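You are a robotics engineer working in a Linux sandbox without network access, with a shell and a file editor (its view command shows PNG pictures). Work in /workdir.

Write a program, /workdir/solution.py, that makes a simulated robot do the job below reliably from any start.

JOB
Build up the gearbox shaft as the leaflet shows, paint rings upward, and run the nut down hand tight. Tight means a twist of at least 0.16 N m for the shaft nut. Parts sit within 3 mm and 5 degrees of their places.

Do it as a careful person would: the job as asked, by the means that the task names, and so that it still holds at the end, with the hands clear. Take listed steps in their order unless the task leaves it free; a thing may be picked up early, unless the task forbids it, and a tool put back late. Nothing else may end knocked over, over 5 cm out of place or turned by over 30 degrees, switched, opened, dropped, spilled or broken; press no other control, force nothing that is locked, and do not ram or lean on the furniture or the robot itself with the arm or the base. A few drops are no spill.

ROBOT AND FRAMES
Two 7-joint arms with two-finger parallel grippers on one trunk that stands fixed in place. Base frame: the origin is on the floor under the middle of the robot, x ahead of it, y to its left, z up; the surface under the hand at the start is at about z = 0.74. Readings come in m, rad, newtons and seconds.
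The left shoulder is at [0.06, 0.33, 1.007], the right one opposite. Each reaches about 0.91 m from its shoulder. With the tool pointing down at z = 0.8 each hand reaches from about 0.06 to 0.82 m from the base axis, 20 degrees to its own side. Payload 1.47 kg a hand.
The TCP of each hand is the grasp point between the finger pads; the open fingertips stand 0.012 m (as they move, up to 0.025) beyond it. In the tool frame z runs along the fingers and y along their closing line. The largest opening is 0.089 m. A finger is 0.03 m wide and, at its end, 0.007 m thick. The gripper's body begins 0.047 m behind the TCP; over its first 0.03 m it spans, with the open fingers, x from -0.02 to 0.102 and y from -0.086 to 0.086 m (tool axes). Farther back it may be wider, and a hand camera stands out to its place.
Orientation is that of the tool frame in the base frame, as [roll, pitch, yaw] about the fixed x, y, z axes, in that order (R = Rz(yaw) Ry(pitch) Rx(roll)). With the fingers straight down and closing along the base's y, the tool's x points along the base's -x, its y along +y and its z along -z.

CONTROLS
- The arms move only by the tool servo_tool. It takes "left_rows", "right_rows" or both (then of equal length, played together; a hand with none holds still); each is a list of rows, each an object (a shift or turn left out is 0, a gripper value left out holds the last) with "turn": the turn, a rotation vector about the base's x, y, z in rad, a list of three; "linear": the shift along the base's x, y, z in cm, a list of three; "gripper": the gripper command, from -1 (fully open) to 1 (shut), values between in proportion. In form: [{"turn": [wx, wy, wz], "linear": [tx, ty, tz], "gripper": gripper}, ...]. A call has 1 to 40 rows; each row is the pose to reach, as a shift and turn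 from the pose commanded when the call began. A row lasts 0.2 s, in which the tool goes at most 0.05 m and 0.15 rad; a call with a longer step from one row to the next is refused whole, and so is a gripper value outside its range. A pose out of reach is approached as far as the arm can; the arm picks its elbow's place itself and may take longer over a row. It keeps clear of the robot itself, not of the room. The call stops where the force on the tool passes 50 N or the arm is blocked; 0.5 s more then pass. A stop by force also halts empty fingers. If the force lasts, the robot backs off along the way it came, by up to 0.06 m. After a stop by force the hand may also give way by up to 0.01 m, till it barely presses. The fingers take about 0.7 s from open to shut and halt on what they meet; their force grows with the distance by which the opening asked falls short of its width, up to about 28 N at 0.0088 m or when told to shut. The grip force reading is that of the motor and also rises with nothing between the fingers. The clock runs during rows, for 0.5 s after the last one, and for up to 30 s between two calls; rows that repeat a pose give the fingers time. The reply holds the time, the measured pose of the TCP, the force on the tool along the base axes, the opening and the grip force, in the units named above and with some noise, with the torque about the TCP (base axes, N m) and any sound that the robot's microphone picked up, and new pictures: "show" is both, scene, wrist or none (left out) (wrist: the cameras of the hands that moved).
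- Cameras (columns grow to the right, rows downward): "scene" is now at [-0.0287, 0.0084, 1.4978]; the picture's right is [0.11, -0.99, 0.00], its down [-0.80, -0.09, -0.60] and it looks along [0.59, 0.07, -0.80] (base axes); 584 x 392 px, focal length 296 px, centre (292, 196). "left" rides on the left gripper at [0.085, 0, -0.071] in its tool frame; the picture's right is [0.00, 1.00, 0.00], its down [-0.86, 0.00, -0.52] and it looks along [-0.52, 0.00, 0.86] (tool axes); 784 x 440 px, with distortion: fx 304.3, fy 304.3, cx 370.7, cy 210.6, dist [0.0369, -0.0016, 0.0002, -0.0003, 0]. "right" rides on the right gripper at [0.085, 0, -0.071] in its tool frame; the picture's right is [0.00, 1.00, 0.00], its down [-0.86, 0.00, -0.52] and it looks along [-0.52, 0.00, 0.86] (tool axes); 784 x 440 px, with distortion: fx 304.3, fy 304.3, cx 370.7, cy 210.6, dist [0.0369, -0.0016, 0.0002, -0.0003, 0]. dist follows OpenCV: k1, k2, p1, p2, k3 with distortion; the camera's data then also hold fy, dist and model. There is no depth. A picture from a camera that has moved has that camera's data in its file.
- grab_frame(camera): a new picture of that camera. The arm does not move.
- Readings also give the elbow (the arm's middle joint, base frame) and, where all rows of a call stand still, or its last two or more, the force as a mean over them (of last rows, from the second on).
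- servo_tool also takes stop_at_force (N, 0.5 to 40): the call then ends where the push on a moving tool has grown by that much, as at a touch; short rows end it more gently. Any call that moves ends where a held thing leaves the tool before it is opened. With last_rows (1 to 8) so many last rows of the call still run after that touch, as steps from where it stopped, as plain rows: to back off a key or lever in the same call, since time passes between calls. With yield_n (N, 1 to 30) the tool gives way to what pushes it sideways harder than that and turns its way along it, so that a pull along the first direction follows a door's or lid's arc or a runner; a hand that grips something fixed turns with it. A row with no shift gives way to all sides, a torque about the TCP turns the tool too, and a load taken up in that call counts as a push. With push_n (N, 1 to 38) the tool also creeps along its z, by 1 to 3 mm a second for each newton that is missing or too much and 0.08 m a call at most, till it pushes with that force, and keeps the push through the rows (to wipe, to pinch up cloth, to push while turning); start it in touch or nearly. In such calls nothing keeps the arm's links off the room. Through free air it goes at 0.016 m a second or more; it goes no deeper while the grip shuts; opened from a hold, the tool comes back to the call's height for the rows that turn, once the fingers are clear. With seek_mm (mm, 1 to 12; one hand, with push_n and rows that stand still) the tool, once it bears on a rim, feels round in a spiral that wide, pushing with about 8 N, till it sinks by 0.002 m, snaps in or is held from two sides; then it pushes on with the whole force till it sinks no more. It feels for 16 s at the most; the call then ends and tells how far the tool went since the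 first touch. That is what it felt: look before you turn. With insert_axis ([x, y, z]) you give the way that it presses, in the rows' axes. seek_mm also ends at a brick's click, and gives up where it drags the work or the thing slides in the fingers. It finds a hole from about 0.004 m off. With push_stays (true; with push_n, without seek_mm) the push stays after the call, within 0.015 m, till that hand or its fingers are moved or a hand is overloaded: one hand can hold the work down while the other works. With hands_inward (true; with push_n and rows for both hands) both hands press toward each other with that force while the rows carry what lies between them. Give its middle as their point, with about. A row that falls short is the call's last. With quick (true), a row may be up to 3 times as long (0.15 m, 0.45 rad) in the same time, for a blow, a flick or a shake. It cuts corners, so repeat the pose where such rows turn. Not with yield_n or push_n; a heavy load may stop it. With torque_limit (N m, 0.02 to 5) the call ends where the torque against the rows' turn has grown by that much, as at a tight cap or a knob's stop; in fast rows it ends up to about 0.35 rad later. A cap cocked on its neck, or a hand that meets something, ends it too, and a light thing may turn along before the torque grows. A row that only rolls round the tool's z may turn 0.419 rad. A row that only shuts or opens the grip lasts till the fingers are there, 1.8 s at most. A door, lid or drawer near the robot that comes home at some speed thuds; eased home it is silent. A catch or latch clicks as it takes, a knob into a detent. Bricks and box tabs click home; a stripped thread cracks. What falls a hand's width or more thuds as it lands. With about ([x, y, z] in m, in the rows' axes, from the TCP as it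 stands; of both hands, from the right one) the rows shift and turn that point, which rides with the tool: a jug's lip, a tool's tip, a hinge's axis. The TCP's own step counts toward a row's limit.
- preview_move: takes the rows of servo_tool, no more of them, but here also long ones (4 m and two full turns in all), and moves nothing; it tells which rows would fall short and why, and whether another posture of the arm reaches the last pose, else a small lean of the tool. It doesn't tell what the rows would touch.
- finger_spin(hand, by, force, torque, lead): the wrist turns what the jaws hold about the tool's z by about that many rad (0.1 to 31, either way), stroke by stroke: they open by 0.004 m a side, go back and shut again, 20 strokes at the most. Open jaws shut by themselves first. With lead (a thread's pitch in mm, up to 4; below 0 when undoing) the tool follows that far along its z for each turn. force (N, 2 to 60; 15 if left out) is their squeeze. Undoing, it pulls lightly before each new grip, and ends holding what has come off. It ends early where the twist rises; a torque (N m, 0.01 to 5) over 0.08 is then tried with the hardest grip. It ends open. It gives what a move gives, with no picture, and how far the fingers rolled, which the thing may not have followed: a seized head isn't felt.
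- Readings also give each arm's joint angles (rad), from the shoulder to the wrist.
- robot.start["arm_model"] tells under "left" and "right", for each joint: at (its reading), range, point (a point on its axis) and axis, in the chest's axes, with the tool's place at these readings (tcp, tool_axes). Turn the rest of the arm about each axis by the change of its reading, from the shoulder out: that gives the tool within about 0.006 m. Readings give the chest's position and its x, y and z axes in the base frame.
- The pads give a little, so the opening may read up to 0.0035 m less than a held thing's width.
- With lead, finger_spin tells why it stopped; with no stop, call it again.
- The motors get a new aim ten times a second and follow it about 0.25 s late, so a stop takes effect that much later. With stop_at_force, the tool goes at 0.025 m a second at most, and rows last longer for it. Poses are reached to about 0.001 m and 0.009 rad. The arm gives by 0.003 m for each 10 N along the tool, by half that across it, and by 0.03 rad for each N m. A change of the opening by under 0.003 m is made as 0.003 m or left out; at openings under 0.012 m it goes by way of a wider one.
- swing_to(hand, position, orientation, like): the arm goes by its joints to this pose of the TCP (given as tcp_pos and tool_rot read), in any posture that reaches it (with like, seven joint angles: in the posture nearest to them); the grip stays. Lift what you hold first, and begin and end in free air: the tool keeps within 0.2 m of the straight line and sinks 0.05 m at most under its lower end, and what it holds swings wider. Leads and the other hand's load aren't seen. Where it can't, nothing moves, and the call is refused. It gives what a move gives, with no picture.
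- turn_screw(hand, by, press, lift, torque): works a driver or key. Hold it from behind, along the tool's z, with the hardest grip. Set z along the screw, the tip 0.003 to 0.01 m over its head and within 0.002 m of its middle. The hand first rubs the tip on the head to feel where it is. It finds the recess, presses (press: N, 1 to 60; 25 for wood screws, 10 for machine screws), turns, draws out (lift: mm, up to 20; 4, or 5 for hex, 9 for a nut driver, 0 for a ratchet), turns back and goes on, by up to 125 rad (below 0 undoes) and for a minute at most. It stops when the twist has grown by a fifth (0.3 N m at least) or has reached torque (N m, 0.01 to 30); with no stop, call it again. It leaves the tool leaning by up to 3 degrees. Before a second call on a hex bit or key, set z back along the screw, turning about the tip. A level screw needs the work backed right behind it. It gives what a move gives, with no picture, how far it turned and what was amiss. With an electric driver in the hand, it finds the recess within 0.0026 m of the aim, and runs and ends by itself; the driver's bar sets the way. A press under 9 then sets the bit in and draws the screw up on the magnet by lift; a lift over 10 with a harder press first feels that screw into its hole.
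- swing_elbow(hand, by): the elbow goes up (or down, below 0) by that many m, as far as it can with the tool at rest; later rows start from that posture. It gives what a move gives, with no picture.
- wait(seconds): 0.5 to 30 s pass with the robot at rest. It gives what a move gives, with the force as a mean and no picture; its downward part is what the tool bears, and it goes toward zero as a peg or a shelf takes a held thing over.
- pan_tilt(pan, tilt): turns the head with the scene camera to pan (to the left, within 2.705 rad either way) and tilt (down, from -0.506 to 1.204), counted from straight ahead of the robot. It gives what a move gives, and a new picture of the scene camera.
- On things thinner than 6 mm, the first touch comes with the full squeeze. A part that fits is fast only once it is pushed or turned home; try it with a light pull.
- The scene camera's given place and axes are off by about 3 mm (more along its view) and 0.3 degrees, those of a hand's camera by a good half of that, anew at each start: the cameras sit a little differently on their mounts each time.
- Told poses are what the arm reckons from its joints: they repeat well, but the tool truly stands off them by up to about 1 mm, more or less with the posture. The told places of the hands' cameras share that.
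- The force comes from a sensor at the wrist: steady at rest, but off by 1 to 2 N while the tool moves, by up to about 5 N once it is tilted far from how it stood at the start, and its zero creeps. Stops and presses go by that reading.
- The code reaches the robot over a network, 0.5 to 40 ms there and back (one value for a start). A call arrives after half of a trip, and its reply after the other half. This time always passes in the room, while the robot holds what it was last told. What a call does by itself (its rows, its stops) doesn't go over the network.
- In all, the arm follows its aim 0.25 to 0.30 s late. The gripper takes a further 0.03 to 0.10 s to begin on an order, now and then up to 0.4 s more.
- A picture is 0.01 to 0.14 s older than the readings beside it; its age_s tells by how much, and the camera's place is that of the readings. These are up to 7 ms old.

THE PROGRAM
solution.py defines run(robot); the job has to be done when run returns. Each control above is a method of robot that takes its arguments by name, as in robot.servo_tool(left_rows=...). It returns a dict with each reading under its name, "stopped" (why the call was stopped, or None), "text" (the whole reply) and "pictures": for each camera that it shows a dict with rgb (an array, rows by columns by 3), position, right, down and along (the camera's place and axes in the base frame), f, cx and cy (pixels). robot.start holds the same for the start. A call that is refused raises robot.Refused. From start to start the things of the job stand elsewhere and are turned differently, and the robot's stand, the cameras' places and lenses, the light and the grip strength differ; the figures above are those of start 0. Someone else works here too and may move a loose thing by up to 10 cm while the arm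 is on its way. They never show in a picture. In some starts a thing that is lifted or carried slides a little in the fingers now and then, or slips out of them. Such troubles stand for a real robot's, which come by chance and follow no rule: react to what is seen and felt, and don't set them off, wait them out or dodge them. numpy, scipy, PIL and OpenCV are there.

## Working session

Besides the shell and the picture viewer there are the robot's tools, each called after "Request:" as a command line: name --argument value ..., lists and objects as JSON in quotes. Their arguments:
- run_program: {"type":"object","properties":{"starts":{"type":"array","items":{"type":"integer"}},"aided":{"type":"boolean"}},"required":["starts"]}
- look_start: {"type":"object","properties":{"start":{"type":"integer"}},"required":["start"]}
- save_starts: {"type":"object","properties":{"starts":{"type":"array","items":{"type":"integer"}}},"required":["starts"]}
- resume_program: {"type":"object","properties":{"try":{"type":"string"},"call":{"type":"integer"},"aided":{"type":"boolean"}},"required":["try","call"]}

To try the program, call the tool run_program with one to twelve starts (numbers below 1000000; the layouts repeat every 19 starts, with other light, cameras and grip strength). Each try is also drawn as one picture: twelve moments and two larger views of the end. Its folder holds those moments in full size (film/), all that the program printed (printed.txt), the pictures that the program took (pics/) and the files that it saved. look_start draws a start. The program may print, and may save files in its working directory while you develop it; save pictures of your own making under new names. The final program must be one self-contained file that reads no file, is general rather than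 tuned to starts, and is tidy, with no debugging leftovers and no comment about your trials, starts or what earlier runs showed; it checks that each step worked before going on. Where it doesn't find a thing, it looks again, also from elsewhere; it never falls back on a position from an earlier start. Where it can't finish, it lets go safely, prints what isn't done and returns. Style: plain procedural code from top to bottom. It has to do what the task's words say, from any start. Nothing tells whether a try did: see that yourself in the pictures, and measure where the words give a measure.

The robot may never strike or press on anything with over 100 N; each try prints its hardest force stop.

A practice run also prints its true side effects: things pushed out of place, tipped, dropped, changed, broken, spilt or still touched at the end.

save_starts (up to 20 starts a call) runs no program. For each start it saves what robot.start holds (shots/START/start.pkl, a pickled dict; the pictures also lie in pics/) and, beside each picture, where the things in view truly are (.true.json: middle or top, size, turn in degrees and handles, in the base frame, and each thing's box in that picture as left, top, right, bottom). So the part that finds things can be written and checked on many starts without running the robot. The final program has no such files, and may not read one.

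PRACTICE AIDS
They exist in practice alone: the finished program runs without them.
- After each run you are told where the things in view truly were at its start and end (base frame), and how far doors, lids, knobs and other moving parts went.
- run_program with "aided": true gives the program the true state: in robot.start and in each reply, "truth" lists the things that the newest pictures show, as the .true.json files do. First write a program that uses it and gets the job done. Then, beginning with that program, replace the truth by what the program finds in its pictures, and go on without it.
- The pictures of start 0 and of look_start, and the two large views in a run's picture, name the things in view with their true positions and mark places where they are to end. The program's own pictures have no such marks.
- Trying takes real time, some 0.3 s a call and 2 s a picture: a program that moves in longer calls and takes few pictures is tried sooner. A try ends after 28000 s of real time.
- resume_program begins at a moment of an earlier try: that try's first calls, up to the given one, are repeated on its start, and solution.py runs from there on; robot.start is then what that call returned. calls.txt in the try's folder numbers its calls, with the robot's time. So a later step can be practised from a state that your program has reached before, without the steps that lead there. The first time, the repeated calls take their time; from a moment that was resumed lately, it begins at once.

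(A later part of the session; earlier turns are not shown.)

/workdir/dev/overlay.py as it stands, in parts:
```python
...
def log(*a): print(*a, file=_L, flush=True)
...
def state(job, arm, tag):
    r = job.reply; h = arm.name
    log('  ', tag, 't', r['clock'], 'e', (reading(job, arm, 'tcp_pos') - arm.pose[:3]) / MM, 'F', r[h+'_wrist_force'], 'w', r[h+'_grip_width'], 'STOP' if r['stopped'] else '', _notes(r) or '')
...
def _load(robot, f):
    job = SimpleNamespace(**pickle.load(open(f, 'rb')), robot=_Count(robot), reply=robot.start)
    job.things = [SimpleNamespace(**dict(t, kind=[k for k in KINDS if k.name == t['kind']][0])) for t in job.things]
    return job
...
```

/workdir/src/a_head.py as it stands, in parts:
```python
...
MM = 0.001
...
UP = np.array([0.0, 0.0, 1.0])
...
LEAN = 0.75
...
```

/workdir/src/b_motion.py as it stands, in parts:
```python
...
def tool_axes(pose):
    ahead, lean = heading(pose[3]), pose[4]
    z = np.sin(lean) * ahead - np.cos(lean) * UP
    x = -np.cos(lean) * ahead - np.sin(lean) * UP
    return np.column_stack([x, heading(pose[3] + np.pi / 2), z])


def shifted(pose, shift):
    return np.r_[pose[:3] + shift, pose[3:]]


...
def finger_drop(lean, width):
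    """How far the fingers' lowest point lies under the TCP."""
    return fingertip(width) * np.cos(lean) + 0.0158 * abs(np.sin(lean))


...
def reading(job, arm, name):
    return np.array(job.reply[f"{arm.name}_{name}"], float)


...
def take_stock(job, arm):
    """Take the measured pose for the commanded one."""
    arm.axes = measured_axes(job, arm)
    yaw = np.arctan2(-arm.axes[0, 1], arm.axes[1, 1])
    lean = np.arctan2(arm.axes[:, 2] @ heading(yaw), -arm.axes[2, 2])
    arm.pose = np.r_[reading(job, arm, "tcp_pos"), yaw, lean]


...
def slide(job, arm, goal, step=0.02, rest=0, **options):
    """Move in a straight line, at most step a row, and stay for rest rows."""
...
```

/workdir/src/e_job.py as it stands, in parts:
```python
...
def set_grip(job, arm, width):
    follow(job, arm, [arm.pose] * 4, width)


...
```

```bash
cd /workdir && cat src/e_job.py dev/overlay.py dev/x1.py dev/x2.py mk.sh
```

```text
# ---------------------------------------------------------------- gripping

def finger_corner(lean, width):
    """How far the fingers' lowest corner lies ahead of the TCP."""
    return fingertip(width) * np.sin(lean) - 0.0158 * np.cos(lean)


def grip_pose(kind, at, yaw, lean):
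    """The pose that holds a part of that kind with the middle of its underside at that point."""
    width = 2 * kind.radius
    corner = finger_corner(lean, width)
    ahead = max(corner, 0.002) if lean > 0.6 else corner + 0.002 if lean > 0.2 else 0.0
    return np.r_[at - ahead * heading(yaw) + (kind.grip + finger_drop(lean, width)) * UP, yaw, lean]


def lean_for(kind):
    """The nut is held from straight above; for the rest the hand leans, to pass beside the shaft."""
    return 0.0 if kind is NUT else LEAN


def open_width(kind):
    return min(2 * kind.radius + 0.014, FULL_OPEN)


def set_grip(job, arm, width):
    follow(job, arm, [arm.pose] * 4, width)


def holds(job, arm, kind):
    return -0.004 < opening(job, arm) - 2 * kind.radius < 0.0015


def check_hold(job, arm):
    kind = arm.load
    if "left the tool" in (job.reply["stopped"] or "") or opening(job, arm) < kind.radius:
        log("SLIP", kind.name, (held_at(job, arm) - job.shaft) / MM, job.reply["clock"], job.reply["text"][-60:].split("\n")[-1])
        arm.load, job.last_seen = None, np.r_[arm.pose[:2], TABLE]
        raise Slipped(f"the {kind.name} slipped out of the fingers")


def held_at(job, arm):
    """Where the middle of the held part's underside is, by the arm's readings."""
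    return reading(job, arm, "tcp_pos") - grip_pose(arm.load, np.zeros(3), *arm.pose[3:])[:3]


def grips(job, thing, arms, lean):
    """The ways (arm, pose) to take the thing with that lean, the best first."""
    kind, posts, rated = thing.kind, obstacles(job, thing), []
    yaws = thing.angle + np.arange(0.5, 6) * np.pi / 3 if kind is NUT else np.arange(36) * np.pi / 18
    for arm in arms:
        for yaw in yaws:
            pose = grip_pose(kind, thing.at, yaw, lean)
            if is_easy(arm, pose) and is_easy(arm, shifted(pose, HOVER * UP)):
                room = clearance(arm_balls(arm, pose, open_width(kind)), posts)
                reach, _, _, twist, _ = to_polar(arm, pose)
                if room > 0.003:
                    rated.append((abs(twist - 0.7) + 6 * reach - 250 * min(room, 0.012), arm, pose))
    return [(arm, pose) for _, arm, pose in sorted(rated, key=lambda way: way[0])]


def pick(job, thing, ways):
    """Take the thing in the first of those ways that the arm can follow. Returns that arm, or None."""
    kind = thing.kind
    for arm, pose in ways[:15]:
        if travel(job, arm, shifted(pose, HOVER * UP), open_width(kind), onward=[pose]):
            break
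    else:
        return None
    seen = examine(look(job, arm), kind, thing.at)
    log("hover", arm.name, to_polar(arm, pose), (seen.at - thing.at)[:2] / MM, round(float(seen.score), 2))
    if seen.score < 0.15 or np.linalg.norm(seen.at - thing.at) > 0.003:
        raise Trouble(f"the {kind.name} has moved")
    if (slide(job, arm, shifted(pose, 0.035 * UP), stop_at_force=8)
            or slide(job, arm, pose, 0.003, rest=1, stop_at_force=5)):
        height = reading(job, arm, "tcp_pos")[2] - pose[2]
        log("TOUCH", height / MM)
        slide(job, arm, shifted(pose, (HOVER if height > 0.003 else height + 0.001) * UP))
        if height > 0.003:
            raise Trouble(f"something is in the way at the {kind.name}")
    set_grip(job, arm, 0.0)
    state(job, arm, "gripped")
    if not holds(job, arm, kind):
        set_grip(job, arm, open_width(kind))
        slide(job, arm, shifted(pose, HOVER * UP))
        raise Trouble(f"the fingers missed the {kind.name}")
    forget(job, thing)
    if thing.at[2] > TABLE + 0.01:
        job.rests.append(thing.at)
    arm.load = kind
    follow(job, arm, [shifted(arm.pose, part * HOVER * UP) for part in (0.05, 0.12, 0.25, 0.45, 0.7, 1)])
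    check_hold(job, arm)
    return arm


def forget(job, thing):
    job.things = [other for other in job.things if other is not thing]
    job.last_seen = np.r_[thing.at[:2], TABLE]


def lower(job, arm, height, step, force):
    """Lower the held part's underside to that height over the table. Returns the height that it got to."""
    goal = np.r_[arm.pose[:2], grip_pose(arm.load, (TABLE + height) * UP, *arm.pose[3:])[2:]]
    slide(job, arm, goal, step, stop_at_force=force)
    check_hold(job, arm)
    state(job, arm, f"lower {height / MM:.0f}: {(held_at(job, arm)[2] - TABLE) / MM:.1f}")
    return held_at(job, arm)[2] - TABLE


def let_go(job, arm, kind):
    slide(job, arm, np.r_[arm.pose[:2], reading(job, arm, "tcp_pos")[2], arm.pose[3:]], rest=3, width=open_width(kind))
    arm.load = None


def put_down(job, arm):
    """Lay the held part on a free spot of the table from which it is easy to take."""
    kind, lean = arm.load, min(LEANS, key=lambda lean: abs(lean - arm.pose[4]))
    spots = [job.shaft + [x, y, 0] for x in np.arange(-0.16, 0.1, 0.04) for y in np.arange(-0.4, 0.41, 0.04)]
    for spot in sorted(spots, key=lambda spot: np.linalg.norm(spot - arm.pose[:3])):
        if clearance(np.array([[*spot, kind.radius]]), obstacles(job)) < 0.025:
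            continue
        thing = SimpleNamespace(kind=kind, at=spot, angle=0.0, trust=20.0, sightings=[])
        if len(grips(job, thing, fitting_arms(job, kind), lean_for(kind))) < (3 if kind is NUT else 6):
            continue
        for _, pose in grips(job, thing, [arm], lean)[:3]:
            if travel(job, arm, shifted(pose, HOVER * UP), onward=[pose]):
                lower(job, arm, 0.015, 0.005, 6)
                lower(job, arm, -0.004, 0.002, 4)
                let_go(job, arm, kind)
                job.things.append(thing)
                slide(job, arm, shifted(pose, HOVER * UP))
                return
    raise Trouble(f"there is no room to lay the {kind.name} down")


def fetch(job, kind):
    """Find a part of that kind and lift it in the grip that it is fitted with. Returns the arm."""
    if not any(thing.kind is kind for thing in job.things):
        search(job, kind)
    thing = max((thing for thing in job.things if thing.kind is kind), key=lambda thing: thing.trust)
    if not close_look(job, thing, nearest_first(job, thing.at)):
        forget(job, thing)
        raise Trouble(f"the {kind.name} is not where it was")
    arm = pick(job, thing, grips(job, thing, fitting_arms(job, kind), lean_for(kind)))
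    if arm:
        return arm
    for lean in LEANS:
        arm = pick(job, thing, grips(job, thing, job.arms, lean))
        if arm:
            put_down(job, arm)
            raise Trouble(f"the {kind.name} had to be laid in a handier place")
    raise Trouble(f"the {kind.name} is out of reach")


# ---------------------------------------------------------------- fitting

def over_shaft(job, arm, kind):
    """The poses that hold such a part just over the shaft's tip, the nearest first."""
    twists = (np.pi,) if kind is NUT else (0.5, 0.9, 5.7, 5.3)
    poses = [grip_pose(kind, job.shaft + (SHAFT_TOP + 0.012) * UP, yaw_at(arm, job.shaft, twist), lean_for(kind))
             for twist in sorted(twists, key=lambda twist: abs(twist - to_polar(arm, arm.pose)[3]) > 2.6)]
    return [pose for pose in poses if is_easy(arm, pose)]


def fitting_arms(job, kind):
    return [arm for arm in job.arms if over_shaft(job, arm, kind)]


def carry_to_shaft(job, arm):
    """Bring the held part low over the table to the shaft, and there up over its tip."""
    posts = obstacles(job)
    spots = [spot for spot in job.shaft + 0.14 * circle(18) if clearance(np.array([[*spot, 0.02]]), posts) > 0.015]
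    spots.sort(key=lambda spot: np.linalg.norm(spot - arm.pose[:3]))
    for goal in over_shaft(job, arm, arm.load):
        for spot in spots[:3] if np.linalg.norm((arm.pose - goal)[:2]) > 0.18 else []:
            pose = grip_pose(arm.load, spot + 0.05 * UP, *goal[3:])
            if (np.linalg.norm((arm.pose - pose)[:2]) < np.linalg.norm((arm.pose - goal)[:2]) and is_easy(arm, pose)
                    and clearance(arm_balls(arm, pose, opening(job, arm)), posts) > 0.012 and travel(job, arm, pose)):
                break
        if travel(job, arm, goal):
            return
    raise Trouble("there is no way to the shaft")


def feel(job, arm, middle, way, play):
    """Move the held part sideways till its bore touches the shaft. Returns how far from middle that is."""
    start = (arm.pose - middle)[:3] @ way
    near = max(start, play - 0.002)
    steps = np.r_[np.arange(near, start, -0.004)[::-1], np.arange(near, play + 0.007, 0.0006)]
    touched = follow(job, arm, [shifted(middle, step * way) for step in steps], stop_at_force=2.5)
    check_hold(job, arm)
    if not touched:
        raise Trouble(f"the shaft is not inside the {arm.load.name}")
    return (reading(job, arm, "tcp_pos") - middle[:3]) @ way


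def centre(job, arm):
    """Centre the held part round the thread by touch."""
    play = arm.load.bore - 0.0076
    for way in (heading(arm.pose[3]), heading(arm.pose[3] + np.pi / 2)):
        middle = arm.pose
        ahead = feel(job, arm, middle, way, play)
        behind = feel(job, arm, middle, -way, 2 * play - ahead)
        log("  centre", round((ahead - behind) / 2 / MM, 2), "play", round(((ahead + behind) / 2 - play) / MM, 2))
        slide(job, arm, shifted(middle, (ahead - behind) / 2 * way), 0.006)
    log("  felt shaft", arm.name, (held_at(job, arm) - job.shaft)[:2] / MM)
    job.felt.append(held_at(job, arm)[:2])
    job.shaft[:2] = np.median(job.felt, axis=0)


def slip_over_tip(job, arm):
    """Lower the held part round the thread; if it has slid in the fingers, feel for the bore."""
    over = arm.pose
    for ahead in (0, 0.002, -0.002, 0.004, -0.004):
        slide(job, arm, shifted(over, ahead * heading(over[3])))
        if lower(job, arm, THREAD, 0.002, 4) < THREAD + 0.008:
            return
        slide(job, arm, shifted(arm.pose, 0.008 * UP))
    raise Trouble(f"the {arm.load.name} does not go over the shaft's tip")


def lead_down(job, arm, gate, seat):
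    """Lead the held part from the thread down to its seat. Returns whether it was felt to land there."""
    kind = arm.load
    if kind is not LOCK:
        centre(job, arm)
    if gate < THREAD - 0.01:
        lower(job, arm, gate + 0.004, 0.005, 5)
    if kind is BEARING:
        lower(job, arm, gate - 0.008, 0.0015, 10)
        return False
    height = lower(job, arm, seat - 0.005, 0.002, 5)
    spy(job, arm, "down")
    return abs(height - seat) < 0.0015


def press_home(job, arm, kind, axis, seat):
    """Press on the part's top, a finger on either side of the shaft. Returns its underside's height."""
    yaw, width = arm.pose[3], 2 * kind.bore + 0.003
    on_top = axis - finger_corner(LEAN, width) * heading(yaw) + (kind.height + finger_drop(LEAN, width)) * UP
    height = arm.pose[2] - grip_pose(kind, axis, yaw, LEAN)[2] + 0.006
    slide(job, arm, np.r_[on_top + height * UP, yaw, LEAN], 0.008, width=open_width(kind))
    set_grip(job, arm, width)
    for depth, step, force in ((0.004, 0.002, 6), (0.0095, 0.001, 38 if kind is BEARING else 18)):
        slide(job, arm, np.r_[on_top + (seat - depth) * UP, yaw, LEAN], step, rest=1, stop_at_force=force)
        height = reading(job, arm, "tcp_pos")[2] - on_top[2]
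        state(job, arm, f"PRESS {height / MM:.1f}")
        if height < seat + 0.0015:
            break
    slide(job, arm, np.r_[on_top + (height + 0.005) * UP, yaw, LEAN], 0.005)
    set_grip(job, arm, open_width(kind))
    return height


def take_up_again(job, arm, kind, at):
    """Grip a part that hangs on the shaft, and lift it back to the thread."""
    slide(job, arm, grip_pose(kind, at, arm.pose[3], LEAN), 0.003, stop_at_force=5)
    set_grip(job, arm, 0.0)
    arm.load = kind
    lower(job, arm, THREAD, 0.005, 20)


def back_off(job, arm):
    slide(job, arm, shifted(arm.pose, 0.012 * UP), 0.006)
    slide(job, arm, shifted(arm.pose, 0.03 * UP - 0.09 * heading(arm.pose[3])), 0.025)


def fit(job, arm, gate, seat):
    """Bring the held part to its seat on the shaft and make sure that it is there."""
    kind, height = arm.load, None
    carry_to_shaft(job, arm)
    spy(job, arm, "over")
    for _ in range(3):
        try:
            if height is None:
                slip_over_tip(job, arm)
            else:
                take_up_again(job, arm, kind, job.shaft + height * UP)
            landed = lead_down(job, arm, gate, seat)
        except Slipped as trouble:
            print(trouble)
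            landed = False
        let_go(job, arm, kind)
        height = seat if landed else press_home(job, arm, kind, job.shaft, seat)
        if height < seat + 0.002:
            break
    back_off(job, arm)
    if height < seat - 0.002:
        raise Trouble(f"the {kind.name} is not on the shaft")
    if height > seat + 0.002:
        raise Hopeless(f"the {kind.name} does not go down to its seat")


def run_nut_down(job, arm, seat):
    carry_to_shaft(job, arm)
    spy(job, arm, "over")
    lower(job, arm, seat, 0.001, 4)
    spy(job, arm, "down")
    for _ in range(4):
        job.reply = job.robot.finger_spin(hand=arm.name, by=25, force=15, torque=0.3, lead=2)
        take_stock(job, arm)
        state(job, arm, f"spin {(held_at(job, arm)[2] - TABLE) / MM:.1f} {job.reply['stopped']}")
        spy(job, arm, "spun")
    let_go(job, arm, NUT)
    slide(job, arm, shifted(arm.pose, 0.03 * UP))


# ---------------------------------------------------------------- the job

def do_step(job, kind, gate, seat):
    for _ in range(10):
        try:
            for arm in job.arms:
                if arm.load:
                    put_down(job, arm)
            arm = fetch(job, kind)
            if kind is NUT:
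                run_nut_down(job, arm, seat)
            else:
                fit(job, arm, gate, seat)
            job.stack = max(job.stack, seat + kind.height)
            return
        except Trouble as trouble:
            print(trouble)
    raise Hopeless(f"the {kind.name} could not be fitted")


def run(robot):
    arms = [SimpleNamespace(name=name, side=side, shoulder=np.array([0.06, 0.33 * side, 1.007]), load=None)
            for name, side in HANDS.items()]
    job = SimpleNamespace(robot=robot, reply=robot.start, arms=arms, mounts={name: np.zeros(6) for name in HANDS},
                          things=[], rests=[], felt=[], stack=0.046)
    for arm in arms:
        take_stock(job, arm)
        follow(job, arm, sweep(arm, [to_polar(arm, arm.pose), np.array(PARKED)]))
    try:
        find_fixtures(job)
        job.last_seen = job.shaft
        survey(job)
        for kind, gate, seat in STEPS:
            do_step(job, kind, gate * MM, seat * MM)
    except (Trouble, Hopeless) as trouble:
        print(trouble)
    for arm in arms:
        try:
            park(job, arm)
        except Trouble as trouble:
            print(trouble)


# ---- development overlay
import pickle, time
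np.set_printoptions(precision=2, suppress=True, linewidth=200)
_L = open('log.txt', 'w')
_NAME = {'thrust washer':WASHER,'needle bearing':NEEDLES,'red-ringed gear':RED,'synchro hub':HUB,'brass synchro ring':RING,'green-ringed gear':GREEN,'ball bearing':BEARING,'white-ringed gear':WHITE,'shaft nut':NUT,'shift sleeve':SLEEVE,'yellow-ringed gear':YELLOW,'spacer tube':SPACER,'blue-ringed gear':BLUE,'dark lock washer':LOCK}
def log(*a): print(*a, file=_L, flush=True)
def _notes(r):
    keys=('clock','left_','right_','chest','head pan','left joints allow','right joints allow','pictures')
    return [l[:400] for l in r['text'].split('\n') if l and not l.startswith(keys) and "row's line" not in l]
def state(job, arm, tag):
    r = job.reply; h = arm.name
    log('  ', tag, 't', r['clock'], 'e', (reading(job, arm, 'tcp_pos') - arm.pose[:3]) / MM, 'F', r[h+'_wrist_force'], 'w', r[h+'_grip_width'], 'STOP' if r['stopped'] else '', _notes(r) or '')
def spy(job, arm, tag):
    if 'truth' not in job.robot.start or not arm.load: return
    at = held_at(job, arm)
    for cam in (arm.name, 'scene'):
        r = job.robot.servo_tool(**{arm.name + '_rows': [{}]}, show='wrist' if cam != 'scene' else cam)
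        T = [t for t in r.get('truth') or [] if _NAME.get(t['name']) is arm.load and np.linalg.norm(t['centre'] - at) < .05]
        if T: return log('   spy', tag, 'off', (np.array(T[0]['centre']) - at - arm.load.height / 2 * UP) / MM, 'tilt', T[0]['tilt'], (np.array(T[0]['foot_top_z']) - TABLE) / MM)
_survey = survey
def survey(job):
    _survey(job)
    log('shaft', job.shaft / MM, 'mounts', job.mounts['left'] / MM, job.mounts['right'] / MM, 'things', len(job.things), 't', job.reply['clock'])
    T = job.robot.start.get('truth')
    if T:
        E = np.array([min((t.at[:2] - x['centre'][:2] for x in T), key=np.linalg.norm) / MM for t in job.things if t.kind is not NUT])
        ok = np.linalg.norm(E, axis=1) < 8
        log('survey err', E[ok].mean(0), E[ok].std(0), ok.sum(), len(ok))
_do_step = do_step
def do_step(job, kind, gate, seat):
    log('STEP', kind.name, seat / MM, 't', job.reply['clock'], 'real', round(time.time() - _T0), 'call', job.robot.n)
    _save(job)
    _do_step(job, kind, gate, seat)
_print = print
def print(*a, **k):
    _print(*a, **k)
    if 'file' not in k: log('PRINT', *a)
_T0 = time.time()
class _Count:
    def __init__(self, robot): self.r, self.n, self.start, self.Refused = robot, 0, robot.start, robot.Refused
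    def __getattr__(self, name):
        def call(**k):
            self.n += 1
            return getattr(self.r, name)(**k)
        return call
def _save(job):
    d = {k: v for k, v in vars(job).items() if k not in ('robot', 'reply', 'things')}
    d['things'] = [dict(vars(t), kind=t.kind.name, sightings=[]) for t in job.things]
    pickle.dump(d, open(f'job{job.robot.n}.pkl', 'wb'))
def _load(robot, f):
    job = SimpleNamespace(**pickle.load(open(f, 'rb')), robot=_Count(robot), reply=robot.start)
    job.things = [SimpleNamespace(**dict(t, kind=[k for k in KINDS if k.name == t['kind']][0])) for t in job.things]
    return job
_run = run
def run(robot): _run(_Count(robot))
STEPS = STEPS[-4:]
def run(robot):
    arms = [SimpleNamespace(name=name, side=side, shoulder=np.array([0.06, 0.33 * side, 1.007]), load=None) for name, side in HANDS.items()]
    job = SimpleNamespace(robot=robot, reply=robot.start, arms=arms)
    arm = arms[0]; take_stock(job, arm); arm.pose[4] = LEAN; arm.axes = tool_axes(arm.pose); arm.load = BEARING; robot.start['truth'] = []
    for F in (6, 10, 14, 18, 22, 26, 30, 34, 38):
        job.reply = robot.servo_tool(left_rows=[{}] * 12, push_n=F, insert_axis=[0, 0, -1])
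        state(job, arm, f"push {F} {(held_at(job, arm)[2] - TABLE) / MM:.1f} T {reading(job, arm, 'torque')}")
        spy(job, arm, '')
#!/bin/bash
cd /workdir; cat src/*.py dev/overlay.py "$@" > solution.py; python3 -m py_compile solution.py && wc -l solution.py
```

```bash
cd /workdir && cat src/c_vision.py src/d_find.py
```

```text
# ---------------------------------------------------------------- seeing

def circle(count):
    return np.array([heading(angle) for angle in np.arange(count) * 2 * np.pi / count])


def mounted(picture, mount):
    """The camera's place and axes, put right by a small shift and turn along its own axes."""
    axes = np.column_stack([picture["right"], picture["down"], picture["along"]])
    return picture["position"] + axes @ mount[:3], axes @ Rotation.from_rotvec(mount[3:]).as_matrix()


def colour_maps(rgb):
    """For each colour, how well each pixel has it, from 0 to 1."""
    red, green, blue = np.log(cv2.GaussianBlur(rgb.astype(np.float32), (0, 0), 0.6) + 8).transpose(2, 0, 1)
    measures = (red - green - 0.6 * (green - blue), green - blue, green)
    return {name: np.exp(-sum(((value - value.clip(*span)) / soft) ** 2
                              for value, span, soft in zip(measures, spans, (0.05, 0.06, 0.2))))
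            for name, spans in COLOURS.items()}


def view_of(picture, mount=np.zeros(6)):
    at, axes = mounted(picture, mount)
    rgb = np.asarray(picture["rgb"])
    return SimpleNamespace(at=at, axes=axes, picture=picture, colours=colour_maps(rgb),
                           tones=np.sqrt(cv2.GaussianBlur(rgb.astype(np.float32), (0, 0), 0.6)),
                           free=np.ones(rgb.shape[:2], np.float32))


def project(view, points):
    lens = view.picture
    local = (points - view.at) @ view.axes
    flat = (local[..., :2] / local[..., 2:].clip(1e-3)).clip(-2, 2)
    k1, k2 = lens.get("dist", (0, 0))[:2]
    spread = (flat ** 2).sum(-1, keepdims=True)
    return flat * (1 + k1 * spread + k2 * spread ** 2) * lens["f"] + [lens["cx"], lens["cy"]]


def sample(view, image, points):
    """The image's values where those points appear in it."""
    pixels = project(view, points).astype(np.float32).reshape(-1, points.shape[-2], 2)
    return cv2.remap(image, pixels, None, cv2.INTER_LINEAR).reshape(points.shape[:-1] + image.shape[2:])


def hide(view, balls):
    """Mark what these balls cover as out of sight."""
    for ball in balls:
        depth = (ball[:3] - view.at) @ view.axes[:, 2]
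        if depth > 3 * ball[3]:
            middle = project(view, ball[:3]).round().astype(int).tolist()
            cv2.circle(view.free, middle, int(1.2 * view.picture["f"] * ball[3] / depth) + 2, 0.0, -1)


def share(view, colour, points):
    """How much of those points that are in sight has that colour."""
    free = sample(view, view.free, points)
    return (sample(view, view.colours[colour], points) * free).sum(-1) / (free.sum(-1) + 0.1)


def in_sight(view, kind, at):
    return sample(view, view.free, at + kind.height * UP + (kind.radius + 0.006) * circle(24)).mean() > 0.9


def contrast(view, points, normals):
    """How sharply the picture changes across an outline at those points."""
    reach = max(0.0005, 0.8 * np.linalg.norm(points.reshape(-1, 3)[0] - view.at) / view.picture["f"])
    step = sample(view, view.tones, points + reach * normals) - sample(view, view.tones, points - reach * normals)
    return np.sqrt(np.linalg.norm(step, axis=-1))


def fit_rims(view, rims, at, steps=(0.0008, 0.00015)):
    """The place near at where those rims fit the picture best, and the contrast of their fainter half."""
    normals = np.tile(circle(48), (len(rims), 1))
    outline = np.vstack([radius * circle(48) + z * UP for radius, z in rims])
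    grid = np.array([(x, y, 0) for x in range(-4, 5) for y in range(-4, 5)])
    for step in steps:
        places = at + step * grid
        at = places[contrast(view, places[:, None] + outline, normals).mean(1).argmax()]
    arcs = contrast(view, at + outline, normals).reshape(-1, 6).mean(1)
    return at, np.sort(arcs)[:len(arcs) // 2].mean()


def surround(view, kind, at):
    """Points on the table just outside of the part's outline."""
    toward = view.at - at
    far = (circle(36) @ toward < 0)[:, None]
    return at + (kind.radius + 0.005) * circle(36) + far * kind.height * UP


def examine(view, kind, at):
    """The part of that kind near at, with a score for how well the picture bears it out."""
    at, sharp = fit_rims(view, kind.rims, at)
    shares = [share(view, colour, at + z * UP + radius * circle(36)) for colour, radius, z in kind.bands]
    alone = share(view, "wood", surround(view, kind, at))
    return SimpleNamespace(kind=kind, at=at, score=(min(shares) * min(1.0, alone / 0.8)) ** 2 * sharp,
                           detail=(np.round(shares, 2), round(float(alone), 2), round(float(sharp), 2)))


def ring_filter(image, radius):
    size = int(radius) + 2
    x, y = np.mgrid[-size:size + 1, -size:size + 1]
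    kernel = (1 - abs(np.hypot(x, y) - radius)).clip(0).astype(np.float32)
    return cv2.filter2D(image, -1, kernel / kernel.sum(), borderType=cv2.BORDER_CONSTANT)


def detect(view, kinds):
    """The parts of those kinds that lie flat in the picture."""
    rise = view.at[2] - TABLE
    cell = max(rise, 0.17) / 250
    x, y = np.mgrid[-320:321, -320:321] * cell
    rays = np.dstack([x, y, np.full_like(x, -rise)])
    pixels = project(view, view.at + rays).astype(np.float32)
    flat = {name: cv2.remap(image * view.free, pixels, None, cv2.INTER_LINEAR) for name, image in view.colours.items()}
    found = []
    for kind in kinds:
        colour, radius, z = kind.bands[0]
        for level in kind.levels if rise < 0.22 else kind.levels[:1]:
            scale = (rise - level - z) / rise
            likely = (ring_filter(flat[colour], radius / scale / cell)
                      * ring_filter(flat["wood"], (kind.radius + 0.008) / scale / cell))
            peaks = np.argwhere((likely > 0.2) & (likely == cv2.dilate(likely, np.ones((15, 15)))))
            for i, j in sorted(peaks, key=lambda peak: -likely[tuple(peak)])[:5]:
                at = view.at + scale * rays[i, j] - z * UP
                if np.hypot(*rays[i, j, :2]) < max(1.1 * rise, 0.17) and in_sight(view, kind, at):
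                    found.append(examine(view, kind, at))
    kept = []
    for thing in sorted(found, key=lambda thing: -thing.score):
        if thing.score > 0.5 and all(gap(thing, other) > -0.012 for other in kept):
            kept.append(thing)
    return kept


def gap(a, b):
    return np.linalg.norm(a.at[:2] - b.at[:2]) - a.kind.radius - b.kind.radius


def sighting(arm, view, thing):
    """The ray on which that camera saw the middle of the thing's rims."""
    point = thing.at + thing.kind.rims[:, 1].mean() * UP
    return SimpleNamespace(arm=arm, picture=view.picture, ray=(point - view.at) @ view.axes, z=point[2])


def sighted_places(sightings, mounts):
    """Where the rays meet the thing's level, their weights, and the place that they agree on."""
    places = []
    for seen in sightings:
        at, axes = mounted(seen.picture, mounts[seen.arm.name])
        ray = axes @ seen.ray
        places.append(at[:2] + ray[:2] * (seen.z - at[2]) / ray[2])
    weights = np.array([1 / (0.0003 + 0.004 * seen.ray @ seen.ray) for seen in sightings])
    return np.array(places), weights, np.average(places, 0, weights ** 2)


def calibrate(job):
    """Find how the hand cameras sit, so that all views of a thing agree."""
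    spread = np.tile([0.002, 0.002, 0.003, 0.003, 0.003, 0.003], 2)

    def misfit(guess):
        mounts = dict(zip(HANDS, (guess * spread).reshape(2, 6)))
        errors = [guess / 2]
        for thing in job.things:
            places, weights, agreed = sighted_places(thing.sightings, mounts)
            errors.append(((places - agreed) * weights[:, None]).ravel())
        return np.concatenate(errors)

    job.mounts = dict(zip(HANDS, (least_squares(misfit, np.zeros(12), loss="soft_l1").x * spread).reshape(2, 6)))
    for thing in job.things:
        thing.at[:2] = sighted_places(thing.sightings, job.mounts)[2]


def nut_angle(view, thing):
    """The way that one of the nut's flats faces."""
    angles = np.radians(np.arange(60))
    normals = np.array([[heading(angle + side * np.pi / 3) for side in np.arange(6).repeat(7)] for angle in angles])
    along = np.cross(UP, normals) * np.tile(np.linspace(-0.007, 0.007, 7), 6)[:, None]
    points = thing.at + NUT.height * UP + NUT.radius * normals + along
    return angles[ndimage.gaussian_filter1d(contrast(view, points, normals).mean(1), 2, mode="wrap").argmax()]


# ---------------------------------------------------------------- finding things

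def find_plate(view):
    """Roughly where the blue plate lies on the wooden table, or None."""
    x, y = np.mgrid[0.25:1.0:0.005, -0.6:0.6:0.005]
    points = np.dstack([x, y, np.full_like(x, TABLE + 0.008)])
    red, _, blue = sample(view, view.tones ** 2 + 8, points).transpose(2, 0, 1)
    likely = (cv2.blur(np.float32(blue > 1.25 * red), (25, 25), borderType=cv2.BORDER_CONSTANT)
              * cv2.blur(np.float32(red > 1.15 * blue), (61, 61), borderType=cv2.BORDER_CONSTANT)
              * (abs(x - 0.605) < 0.245))
    if likely.max() < 0.15:
        return None
    return np.r_[points.reshape(-1, 3)[likely.argmax(), :2], TABLE]


def on_leaflet(stand, across, up):
    """Points on the leaflet, which leans back from the middle of its foot at stand (x, y, yaw)."""
    back, aside = heading(stand[2]), heading(stand[2] + np.pi / 2)
    return np.r_[stand[:2], TABLE + 0.005] + np.outer(across, aside) + np.outer(up, 0.5 * back + 0.866 * UP)


def fit_leaflet(views, stand, step, count):
    """The stand near that one at which the leaflet's edges fit best, and how well, from 0 to 1."""
    along, inset = (grid.ravel() for grid in np.meshgrid(np.linspace(-1, 1, 15), step * np.array([0.7, 1.5, 3])))

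    def border(stand, inset):
        return on_leaflet(stand, np.r_[0.19 * along, 0.21 - inset, inset - 0.21], np.r_[inset, np.tile(0.08 + 0.06 * along, 2)])

    def fit(stand):
        return np.mean([sample(view, view.paper, border(stand, inset)) * (1 - sample(view, view.paper, border(stand, -inset)))
                        * sample(view, view.free, border(stand, -inset)) for view in views])

    stands = [stand + step * np.array([x, y, 5 * turn]) for x in range(-count, count + 1)
              for y in range(-count, count + 1) for turn in range(-4, 5)]
    best = max(stands, key=fit)
    return best, fit(best)


def paper_view(view):
    """What fit_leaflet() needs of a view."""
    paper = cv2.morphologyEx(view.colours["paper"], cv2.MORPH_CLOSE, np.ones((5, 5)))
    return SimpleNamespace(at=view.at, axes=view.axes, picture=view.picture, paper=paper, free=np.ones_like(paper))


def place_leaflet(job, stand):
    """Note where the leaflet stands, and points just behind its face."""
    across, up = np.meshgrid(np.linspace(-0.195, 0.195, 17), np.r_[0.01:0.1:0.015, 0.1:0.33:0.03])
    job.stand, job.leaflet = stand, on_leaflet(stand, across, up) + 0.012 * heading(stand[2])


def find_fixtures(job):
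    """Find shaft and leaflet with the head camera."""
    for pan, tilt in ((0.0, 0.93), (0.25, 0.8), (-0.25, 0.8)):
        view = view_of(job.robot.pan_tilt(pan=pan, tilt=tilt)["pictures"]["scene"])
        job.shaft = find_plate(view)
        if job.shaft is not None:
            stand, match = fit_leaflet([paper_view(view)], np.r_[job.shaft[:2] + [0.25, 0], 0], 0.012, 16)
            if match > 0.3:
                return place_leaflet(job, stand)
    raise Trouble("the shaft and its leaflet are not in sight")


def look(job, arm):
    view = view_of(job.robot.grab_frame(camera=arm.name)["pictures"][arm.name], job.mounts[arm.name])
    hide(view, arm_balls(arm, arm.pose, opening(job, arm)))
    hide(view, [np.r_[point, 0.014] for point in job.leaflet if point[2] > TABLE + 0.04])
    hide(view, [np.r_[job.shaft + z * UP, 0.035 if z < job.stack else 0.016] for z in np.arange(0.02, 0.24, 0.01)])
    return view


def take_note(job, arm, view):
    """Bring the list of loose things up to date with a picture. Returns those seen in it."""
    job.things = [thing for thing in job.things if not is_gone(view, thing)]
    seen = []
    for thing in detect(view, KINDS):
        distance = np.linalg.norm(thing.at - view.at)
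        thing.trust, thing.sightings = thing.score / distance, [sighting(arm, view, thing)]
        rivals = [other for other in job.things if gap(thing, other) < -0.012]
        same = [other for other in rivals if other.kind is thing.kind and np.linalg.norm(other.at - thing.at) < 0.011]
        if same:
            same[0].sightings += thing.sightings
            if thing.trust > same[0].trust or distance < 0.22:
                same[0].at, same[0].trust = thing.at, thing.trust
            seen.append(same[0])
        elif all(other.kind is thing.kind or other.trust < thing.trust for other in rivals):
            job.things = [other for other in job.things if gap(thing, other) >= -0.012] + [thing]
            seen.append(thing)
    return seen


def is_gone(view, thing):
    _, radius, z = thing.kind.bands[0]
    return (in_sight(view, thing.kind, thing.at) and np.linalg.norm(thing.at - view.at) < 0.35
            and share(view, "wood", thing.at + z * UP + radius * circle(36)) > 0.7
            and examine(view, thing.kind, thing.at).score < 0.1)


def viewpoint(arm, point, distance, twist, lean):
    """The pose from which the hand's camera sees that point well clear of the fingers."""
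    pose = np.r_[point, yaw_at(arm, point, twist), lean]
    sight = np.sin(lean + 0.33) * heading(pose[3]) - np.cos(lean + 0.33) * UP
    return shifted(pose, -distance * sight - tool_axes(pose) @ [0.085, 0, -0.071])


def go_and_look(job, arm, point, distance, twists=(0.5, 0.9, 1.4, 2.0), leans=(0.0, 0.25, 0.5)):
    """A view of that point from the first of those stances that the arm can take, or None."""
    for lean in leans:
        for twist in twists:
            pose = viewpoint(arm, point, distance, twist, lean)
            if (is_easy(arm, pose) and clearance(arm_balls(arm, pose, FULL_OPEN), obstacles(job)) > 0.012
                    and travel(job, arm, pose, FULL_OPEN)):
                return look(job, arm)
    return None


def nearest_first(job, point):
    return sorted(job.arms, key=lambda arm: np.linalg.norm(point - arm.shoulder))


def find_foot(view, near):
    """Where the shaft's dark foot stands on the plate."""
    places = near + 0.002 * np.array([(x, y, 0) for x in range(-12, 13) for y in range(-12, 13)])
    shares = [sample(view, view.colours[colour], places[:, None] + z * UP + radius * circle(36)).mean(1)
              for colour, radius, z in SHAFT_FOOT.bands]
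    at, _ = fit_rims(view, SHAFT_FOOT.rims, places[np.prod(shares, 0).argmax()], (0.0015, 0.0005, 0.00015))
    return SimpleNamespace(kind=SHAFT_FOOT, at=at)


def survey(job):
    """Look the table over with both hands, then settle the cameras' mounts and the shaft's place."""
    feet, papers = [], []
    for arm in job.arms:
        spots = [job.shaft + [x, arm.side * y, 0] for x, y in SURVEY]
        for spot in spots:
            view = go_and_look(job, arm, spot, 0.38)
            if view:
                take_note(job, arm, view)
                papers.append(paper_view(view))
                if sample(view, view.tones, job.shaft + 0.05 * circle(12)).any(-1).all():
                    feet.append(sighting(arm, view, find_foot(view, job.shaft)))
        marks = [thing for thing in job.things if len(thing.sightings) > 1 and len(thing.kind.levels) == 1]
        if marks:
            mark = min(marks, key=lambda thing: np.linalg.norm(thing.at[:2] - [0.42, 0.3 * arm.side]))
            for twist, lean in ((0.5, LEAN), (0.5, 0.0), (2.0, 0.0), (3.6, 0.0), (2.0, 0.5)):
                view = go_and_look(job, arm, mark.at + 0.01 * UP, 0.17, (twist,), (lean,))
                if view:
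                    take_note(job, arm, view)
    if len(feet) < 2:
        raise Trouble("the shaft's foot is not in sight")
    calibrate(job)
    place_leaflet(job, fit_leaflet(papers, job.stand, 0.003, 7)[0])
    job.shaft[:2] = np.median(sighted_places(feet, job.mounts)[0], axis=0)


def search(job, kind):
    """Look all over the table, from where the last part went missing on, till one of that kind is seen."""
    spots = [job.shaft + [x, side * y, 0] for x, y in SURVEY + [(-0.1, 0.55), (0.15, 0.55), (0.32, 0.35)]
             for side in HANDS.values()]
    spots = [job.last_seen] + sorted(spots, key=lambda spot: np.linalg.norm(spot - job.last_seen))
    for distance, twists in ((0.33, (0.5, 0.9, 1.4)), (0.27, (1.9, 1.5, 1.1))):
        for spot in spots:
            for arm in nearest_first(job, spot):
                view = go_and_look(job, arm, spot, distance, twists)
                if view:
                    take_note(job, arm, view)
                    break
            if any(thing.kind is kind for thing in job.things):
                return
    raise Hopeless(f"no {kind.name} is in sight")


def close_look(job, thing, arms):
    """Measure from close by where the thing lies. Returns whether it is there."""
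    for twists in ((0.5, 0.9, 1.4, 2.0), (1.7, 1.2, 2.3, 0.7)):
        for arm in arms:
            view = go_and_look(job, arm, thing.at + thing.kind.height * UP, 0.15, twists)
            if view:
                if any(thing is other for other in take_note(job, arm, view)):
                    thing.angle = nut_angle(view, thing)
                    return True
                if is_gone(view, thing):
                    return False
                break
    return False
```

```bash
cd /workdir && cut -c1-220 runs/013_start2/log.txt | head -50; grep -n "" runs/013_start2/calls.txt | sed -n 95,140p | cut -c1-160; ls runs/013_start2
```

```text
shaft [636.71  -0.07 740.  ] mounts [ 0.33 -1.61 -1.33  1.27  2.14  0.91] [ 0.56  2.87  0.4   1.35 -0.6  -2.27] things 18 t 69.0
survey err [ 0.44 -0.28] [0.69 0.56] 16 17
STEP ball bearing 176.0 t 69.0 real 60 call 59
hover left [0.47 0.16 0.77 0.71 0.75] [0.15 0.65] 2.04
   gripped t 90.1 e [-0.23  0.13 -0.13] F [-0.3, 0.3, 0.1] w 0.0456  
SLIP ball bearing [-109.06  409.03   68.78] 91.7 ng left the tool; the commanded pose is now the measured one
PRINT the ball bearing slipped out of the fingers
hover left [0.47 0.16 0.77 0.72 0.75] [-0.65  0.3 ] 2.16
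   gripped t 105.6 e [ 0.23 -0.1  -0.03] F [-0.2, -0.2, 0.3] w 0.0451  
   spy over off [-0.94 -0.82  0.63] tilt 0 [242. 257.]
   lower 214: 213.8 t 117.9 e [-0.57  0.69 -0.23] F [-0.1, 0.2, -1.2] w 0.0451  
  centre -1.03 play 0.05
  centre 0.87 play -0.21
  felt shaft left [-1.47  0.19]
   lower 199: 203.4 t 131.4 e [0. 0. 0.] F [-1.5, 2.4, 6.4] w 0.0451  
   PRESS 203.3 t 137.9 e [0. 0. 0.] F [-0.3, 0.3, 0.6] w 0.024 STOP 
   PRESS 192.3 t 146.1 e [0. 0. 0.] F [-1.2, 0.4, 2.8] w 0.024 STOP 
   lower 214: 196.7 t 153.9 e [0.3  0.59 0.  ] F [-4.1, 4.2, 0.8] w 0.0451 STOP 
  centre 0.19 play -2.7
  centre 0.55 play -2.65
  felt shaft left [0.2  0.49]
   lower 199: 196.7 t 161.0 e [-0.   -0.05 -2.33] F [-0.7, -0.8, -4.8] w 0.0451  
   PRESS 197.5 t 166.8 e [0.51 0.42 0.  ] F [0.0, 0.0, 0.7] w 0.024 STOP 
   PRESS 192.4 t 173.8 e [ 0.41 -3.38  0.  ] F [-1.2, 1.2, 2.1] w 0.0237 STOP 
   lower 214: 215.7 t 181.7 e [ 1.6  -2.45  1.67] F [-1.4, 3.7, 0.0] w 0.0456  
  centre 1.15 play -2.1
  centre 0.33 play -0.25
  felt shaft left [ 1.4  -0.45]
   lower 199: 204.5 t 194.3 e [ 0.54 -0.26  0.  ] F [-0.2, 0.3, -0.5] w 0.0456 STOP 
   PRESS 201.8 t 200.9 e [0.41 0.27 0.  ] F [0.4, 0.4, 1.0] w 0.0232 STOP 
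   PRESS 200.0 t 208.1 e [ 2.41 -3.63  0.  ] F [-0.6, 0.4, 2.7] w 0.024 STOP 
PRINT the ball bearing does not go down to its seat
95:95 122.8 s servo_tool
96:96 125.7 s servo_tool
97:97 128.1 s servo_tool
98:98 128.8 s servo_tool
99:99 131.4 s servo_tool
100:100 133.6 s servo_tool
101:101 134.7 s servo_tool
102:102 136.5 s servo_tool
103:103 137.9 s servo_tool
104:104 146.1 s servo_tool
105:105 147.0 s servo_tool
106:106 148.8 s servo_tool
107:107 150.7 s servo_tool
108:108 152.5 s servo_tool
109:109 153.9 s servo_tool
110:110 155.1 s servo_tool
111:111 156.1 s servo_tool
112:112 156.8 s servo_tool
113:113 158.3 s servo_tool
114:114 159.3 s servo_tool
115:115 160.0 s servo_tool
116:116 161.0 s servo_tool
117:117 162.3 s servo_tool
118:118 163.5 s servo_tool
119:119 165.0 s servo_tool
120:120 166.8 s servo_tool
121:121 173.8 s servo_tool
122:122 174.8 s servo_tool
123:123 176.5 s servo_tool
124:124 178.4 s servo_tool
125:125 180.2 s servo_tool
126:126 181.7 s servo_tool
127:127 183.1 s servo_tool
128:128 184.2 s servo_tool
129:129 184.9 s servo_tool
130:130 188.3 s servo_tool
131:131 190.7 s servo_tool
132:132 191.4 s servo_tool
133:133 194.3 s servo_tool
134:134 195.8 s servo_tool
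135:135 197.0 s servo_tool
136:136 198.7 s servo_tool
137:137 200.9 s servo_tool
138:138 208.1 s servo_tool
139:139 209.2 s servo_tool
140:140 210.5 s servo_tool
calls.txt
film
film.png
job59.pkl
log.txt
pics
printed.txt
solution.py
```

```bash
cd /workdir && cut -c1-330 runs/013_start3/log.txt | head -70
```

```text
shaft [586.51  -0.34 740.  ] mounts [ 1.76  0.96 -2.33 -1.65  2.57  2.65] [ 0.01 -0.1   1.78 -3.93  2.22 -3.32] things 16 t 71.3
survey err [-0.1  -0.55] [0.79 0.48] 15 15
STEP ball bearing 176.0 t 71.3 real 61 call 59
hover left [0.5  0.2  0.77 0.67 0.75] [-0.15  0.  ] 2.14
   gripped t 92.5 e [ 0.07 -0.42 -0.43] F [0.5, 0.2, -0.7] w 0.0455  
   spy over off [0.87 0.76 0.43] tilt 0 [243. 258.]
   lower 214: 213.8 t 105.4 e [-0.28 -0.01 -0.23] F [0.7, -0.3, -0.7] w 0.0455  
  centre -2.27 play -0.28
  centre -0.06 play -0.12
  felt shaft left [-2.18  0.89]
   lower 199: 202.4 t 118.1 e [ 0.09 -0.19  3.37] F [-0.6, 1.0, 5.9] w 0.0455  
   PRESS 200.8 t 124.7 e [0.31 0.23 0.  ] F [1.3, -0.5, 1.5] w 0.0231 STOP 
   PRESS 175.7 t 132.4 e [0. 0. 0.] F [0.6, 1.2, 15.8] w 0.02  
STEP white gear 190.0 t 138.3 real 115 call 95
hover right [ 0.47 -0.72  0.77  0.72  0.75] [-0.5  0. ] 0.74
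   gripped t 159.5 e [-0.12 -0.02  0.12] F [-0.4, 0.1, 0.1] w 0.0528  
   spy over off [-0.83  0.47 -0.12] tilt 0 [243. 262.]
   lower 214: 213.5 t 169.3 e [-0.5   0.28 -0.48] F [-0.2, -0.1, -1.7] w 0.0528  
  centre 0.51 play 0.04
  centre -0.39 play 0.16
  felt shaft right [ 0.1  -0.42]
   lower 185: 189.5 t 184.4 e [-0.14  0.34  0.  ] F [-0.2, -0.2, 0.6] w 0.0528 STOP 
   spy down off [ 0.27  0.47 -0.02] tilt 2 [188. 210.]
STEP lock washer 209.0 t 189.4 real 160 call 124
hover right [ 0.41 -0.3   0.78  0.64  0.75] [-1.3  0. ] 1.12
   gripped t 201.7 e [-0.51 -0.08  0.52] F [0.2, -0.2, 0.4] w 0.0341  
   spy over off [ 0.68 -0.32  0.18] tilt 0 [243. 247.]
   lower 214: 213.5 t 213.2 e [-0.36  0.18 -0.48] F [0.2, -0.2, 0.3] w 0.0341  
   lower 204: 208.3 t 215.0 e [-0.16  0.18  0.  ] F [0.0, -0.4, 0.1] w 0.0341 STOP 
   spy down off [0.78 0.48 0.68] tilt 1 [208. 213.]
STEP shaft nut 213.0 t 219.9 real 196 call 146
hover left [ 0.46 -0.63  0.77  1.26  0.  ] [ 0.   -0.15] 2.57
   gripped t 239.8 e [-0.42 -0.09  0.05] F [-0.2, 0.2, -0.1] w 0.0268  
   lower 213: 223.3 t 253.8 e [ 0.42 -0.64  0.  ] F [-0.1, 0.1, 0.3] w 0.0268 STOP 
   spin 219.4 None t 318.6 e [0. 0. 0.] F [0.1, 0.0, -0.3] w 0.0411  ['fingers rolled: 18.85', 'strokes: 7']
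   spin 214.8 None t 379.4 e [0. 0. 0.] F [0.0, 0.1, -0.4] w 0.0411  ['fingers rolled: 15.708', 'strokes: 6']
   spin 211.7 None t 441.4 e [0. 0. 0.] F [0.1, 0.1, -0.4] w 0.0411  ['fingers rolled: 15.708', 'strokes: 6']
   spin 211.1 the twist at the wrist rose to the torque asked for t 465.1 e [0. 0. 0.] F [0.2, 0.1, -0.6] w 0.0408 STOP ['fingers rolled: 1.484', 'strokes: 3', 'stopped: the twist at the wrist rose to the torque asked for']
```

```bash
cd /workdir && cat > dev/x2.py <<'EOF'
def run(robot):
    job = _load(robot, '/workdir/runs/013_start2/job59.pkl')
    for arm in job.arms: take_stock(job, arm)
    arm = job.arms[0]; arm.pose[4] = LEAN; arm.axes = tool_axes(arm.pose)
    z0 = arm.pose[2] - 0.2033
    for F in (20, 26, 30, 34, 38, 38):
        job.reply = robot.servo_tool(left_rows=[{}] * 12, push_n=F, insert_axis=[0, 0, -1])
        state(job, arm, f"push {F} {(reading(job, arm, 'tcp_pos')[2] - z0) / MM:.1f} T {reading(job, arm, 'torque')}")
    r = robot.grab_frame(camera='left')
    log([(t['name'], t['tilt'], t['foot_top_z'], t['centre']) for t in r['truth'] if 'ball' in t['name']])
EOF
./mk.sh dev/x2.py
```

```text
1146 solution.py
```

Request:
resume_program --try "013_start2" --call 103 --aided true

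```text
start 2: the program ran to its end; ended at 154 s after 7 calls; force stops 0; side effects: gb bearing is still touched; picture: runs/014_start2/film.png
truly, at the start (base frame, m): thrust washer middle [0.458, 0.122, 0.754], turned -71.0 degrees; needle bearing middle [0.647, 0.149, 0.754], turned -66.0 degrees; red-ringed gear middle [0.745, 0.148, 0.754], turned 92.0 degrees; brass synchro ring middle [0.569, -0.429, 0.744], turned -167.0 degrees; synchro hub middle [0.49, 0.005, 0.746], turned -73.0 degrees; shift sleeve middle [0.659, -0.369, 0.752], turned -8.0 degrees; brass synchro ring middle [0.621, 0.448, 0.744], turned -119.0 degrees; needle bearing middle [0.738, 0.049, 0.754], turned -156.0 degrees; yellow-ringed gear middle [0.693, -0.245, 0.754], turned 143.0 degrees; thrust washer middle [0.487, -0.127, 0.754], turned -85.0 degrees; green-ringed gear middle [0.683, 0.303, 0.749], turned 150.0 degrees; spacer tube middle [0.492, -0.333, 0.748], turned 50.0 degrees; blue-ringed gear middle [0.703, -0.117, 0.749], turned 33.0 degrees; ball bearing middle [0.528, 0.409, 0.747], turned -144.0 degrees; white-ringed gear middle [0.564, 0.281, 0.749], turned -177.0 degrees; dark lock washer middle [0.578, -0.244, 0.754], turned -111.0 degrees
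truly, at the end (base frame, m): thrust washer middle [0.458, 0.122, 0.754], turned -71.0 degrees; needle bearing middle [0.647, 0.149, 0.754], turned -66.0 degrees; red-ringed gear middle [0.745, 0.148, 0.754], turned 92.0 degrees; brass synchro ring middle [0.569, -0.429, 0.744], turned -167.0 degrees; synchro hub middle [0.49, 0.005, 0.746], turned -73.0 degrees; shift sleeve middle [0.659, -0.369, 0.752], turned -8.0 degrees; brass synchro ring middle [0.621, 0.448, 0.744], turned -119.0 degrees; needle bearing middle [0.738, 0.049, 0.754], turned -156.0 degrees; yellow-ringed gear middle [0.693, -0.245, 0.754], turned 143.0 degrees; thrust washer middle [0.487, -0.127, 0.754], turned -85.0 degrees; green-ringed gear middle [0.683, 0.303, 0.749], turned 150.0 degrees; spacer tube middle [0.492, -0.333, 0.748], turned 50.0 degrees; blue-ringed gear middle [0.703, -0.117, 0.749], turned 33.0 degrees; ball bearing middle [0.635, 0.0, 0.92], turned 164.0 degrees; white-ringed gear middle [0.564, 0.281, 0.749], turned -177.0 degrees; dark lock washer middle [0.578, -0.244, 0.754], turned -111.0 degrees
```

```bash
cd /workdir && cut -c1-330 runs/014_start2/log.txt
```

```text
   push 20 197.7 T [ 0.07 -0.11  0.01] t 140.8 e [ 0.9 -2.7 -5.6] F [-1.5, 2.3, 19.3] w 0.0237  
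   push 26 197.5 T [ 0.13 -0.11  0.03] t 143.8 e [ 0.7 -3.  -5.8] F [-2.0, 2.8, 24.4] w 0.024  
   push 30 192.2 T [ 0.12 -0.12 -0.04] t 146.7 e [  0.5  -3.2 -11.1] F [-1.7, 2.2, 22.1] w 0.0248  
   push 34 192.3 T [-0.02  0.01 -0.01] t 147.6 e [  1.6  -1.1 -11. ] F [-0.8, 0.5, 1.4] w 0.0237 STOP ['stopped in row 2 (left hand): the held thing left the tool; the commanded pose is now the measured one']
   push 38 181.7 T [0.28 0.03 0.05] t 150.5 e [  2.4  -0.7 -21.6] F [-9.6, 12.2, 35.5] w 0.0211  
   push 38 172.1 T [ 0.36 -0.28  0.13] t 154.1 e [  2.8  -1.  -31.2] F [-4.1, 7.4, 35.3] w 0.0224  
[('ball bearing', 1, [0.912, 0.927], [0.635, 0.0, 0.92])]
```

```bash
cd /workdir && cat > dev/x2.py <<'EOF'
def run(robot):
    job = _load(robot, '/workdir/runs/013_start2/job59.pkl')
    for arm in job.arms: take_stock(job, arm)
    arm = job.arms[0]; arm.pose[4] = LEAN; arm.axes = tool_axes(arm.pose)
    W = 0.033
    z0 = arm.pose[2] - 0.2033 - finger_drop(LEAN, .0236) + finger_drop(LEAN, W)
    slide(job, arm, shifted(arm.pose, .004 * UP)); set_grip(job, arm, W)
    for h in np.arange(.200, .160, -.003):
        slide(job, arm, np.r_[arm.pose[:2], z0 + h, arm.pose[3:]], 0.001, rest=1)
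        state(job, arm, f"cmd {h / MM:.0f} {(reading(job, arm, 'tcp_pos')[2] - z0) / MM:.1f} {reading(job, arm, 'tcp_pos')[:2] / MM} T {reading(job, arm, 'torque')}")
        if reading(job, arm, 'wrist_force')[2] > 40: break
    r = robot.grab_frame(camera='left')
    log([(t['name'], t['tilt'], t['foot_top_z'], t['centre']) for t in r['truth'] if 'ball' in t['name']])
EOF
./mk.sh dev/x2.py
```

```text
1149 solution.py
```

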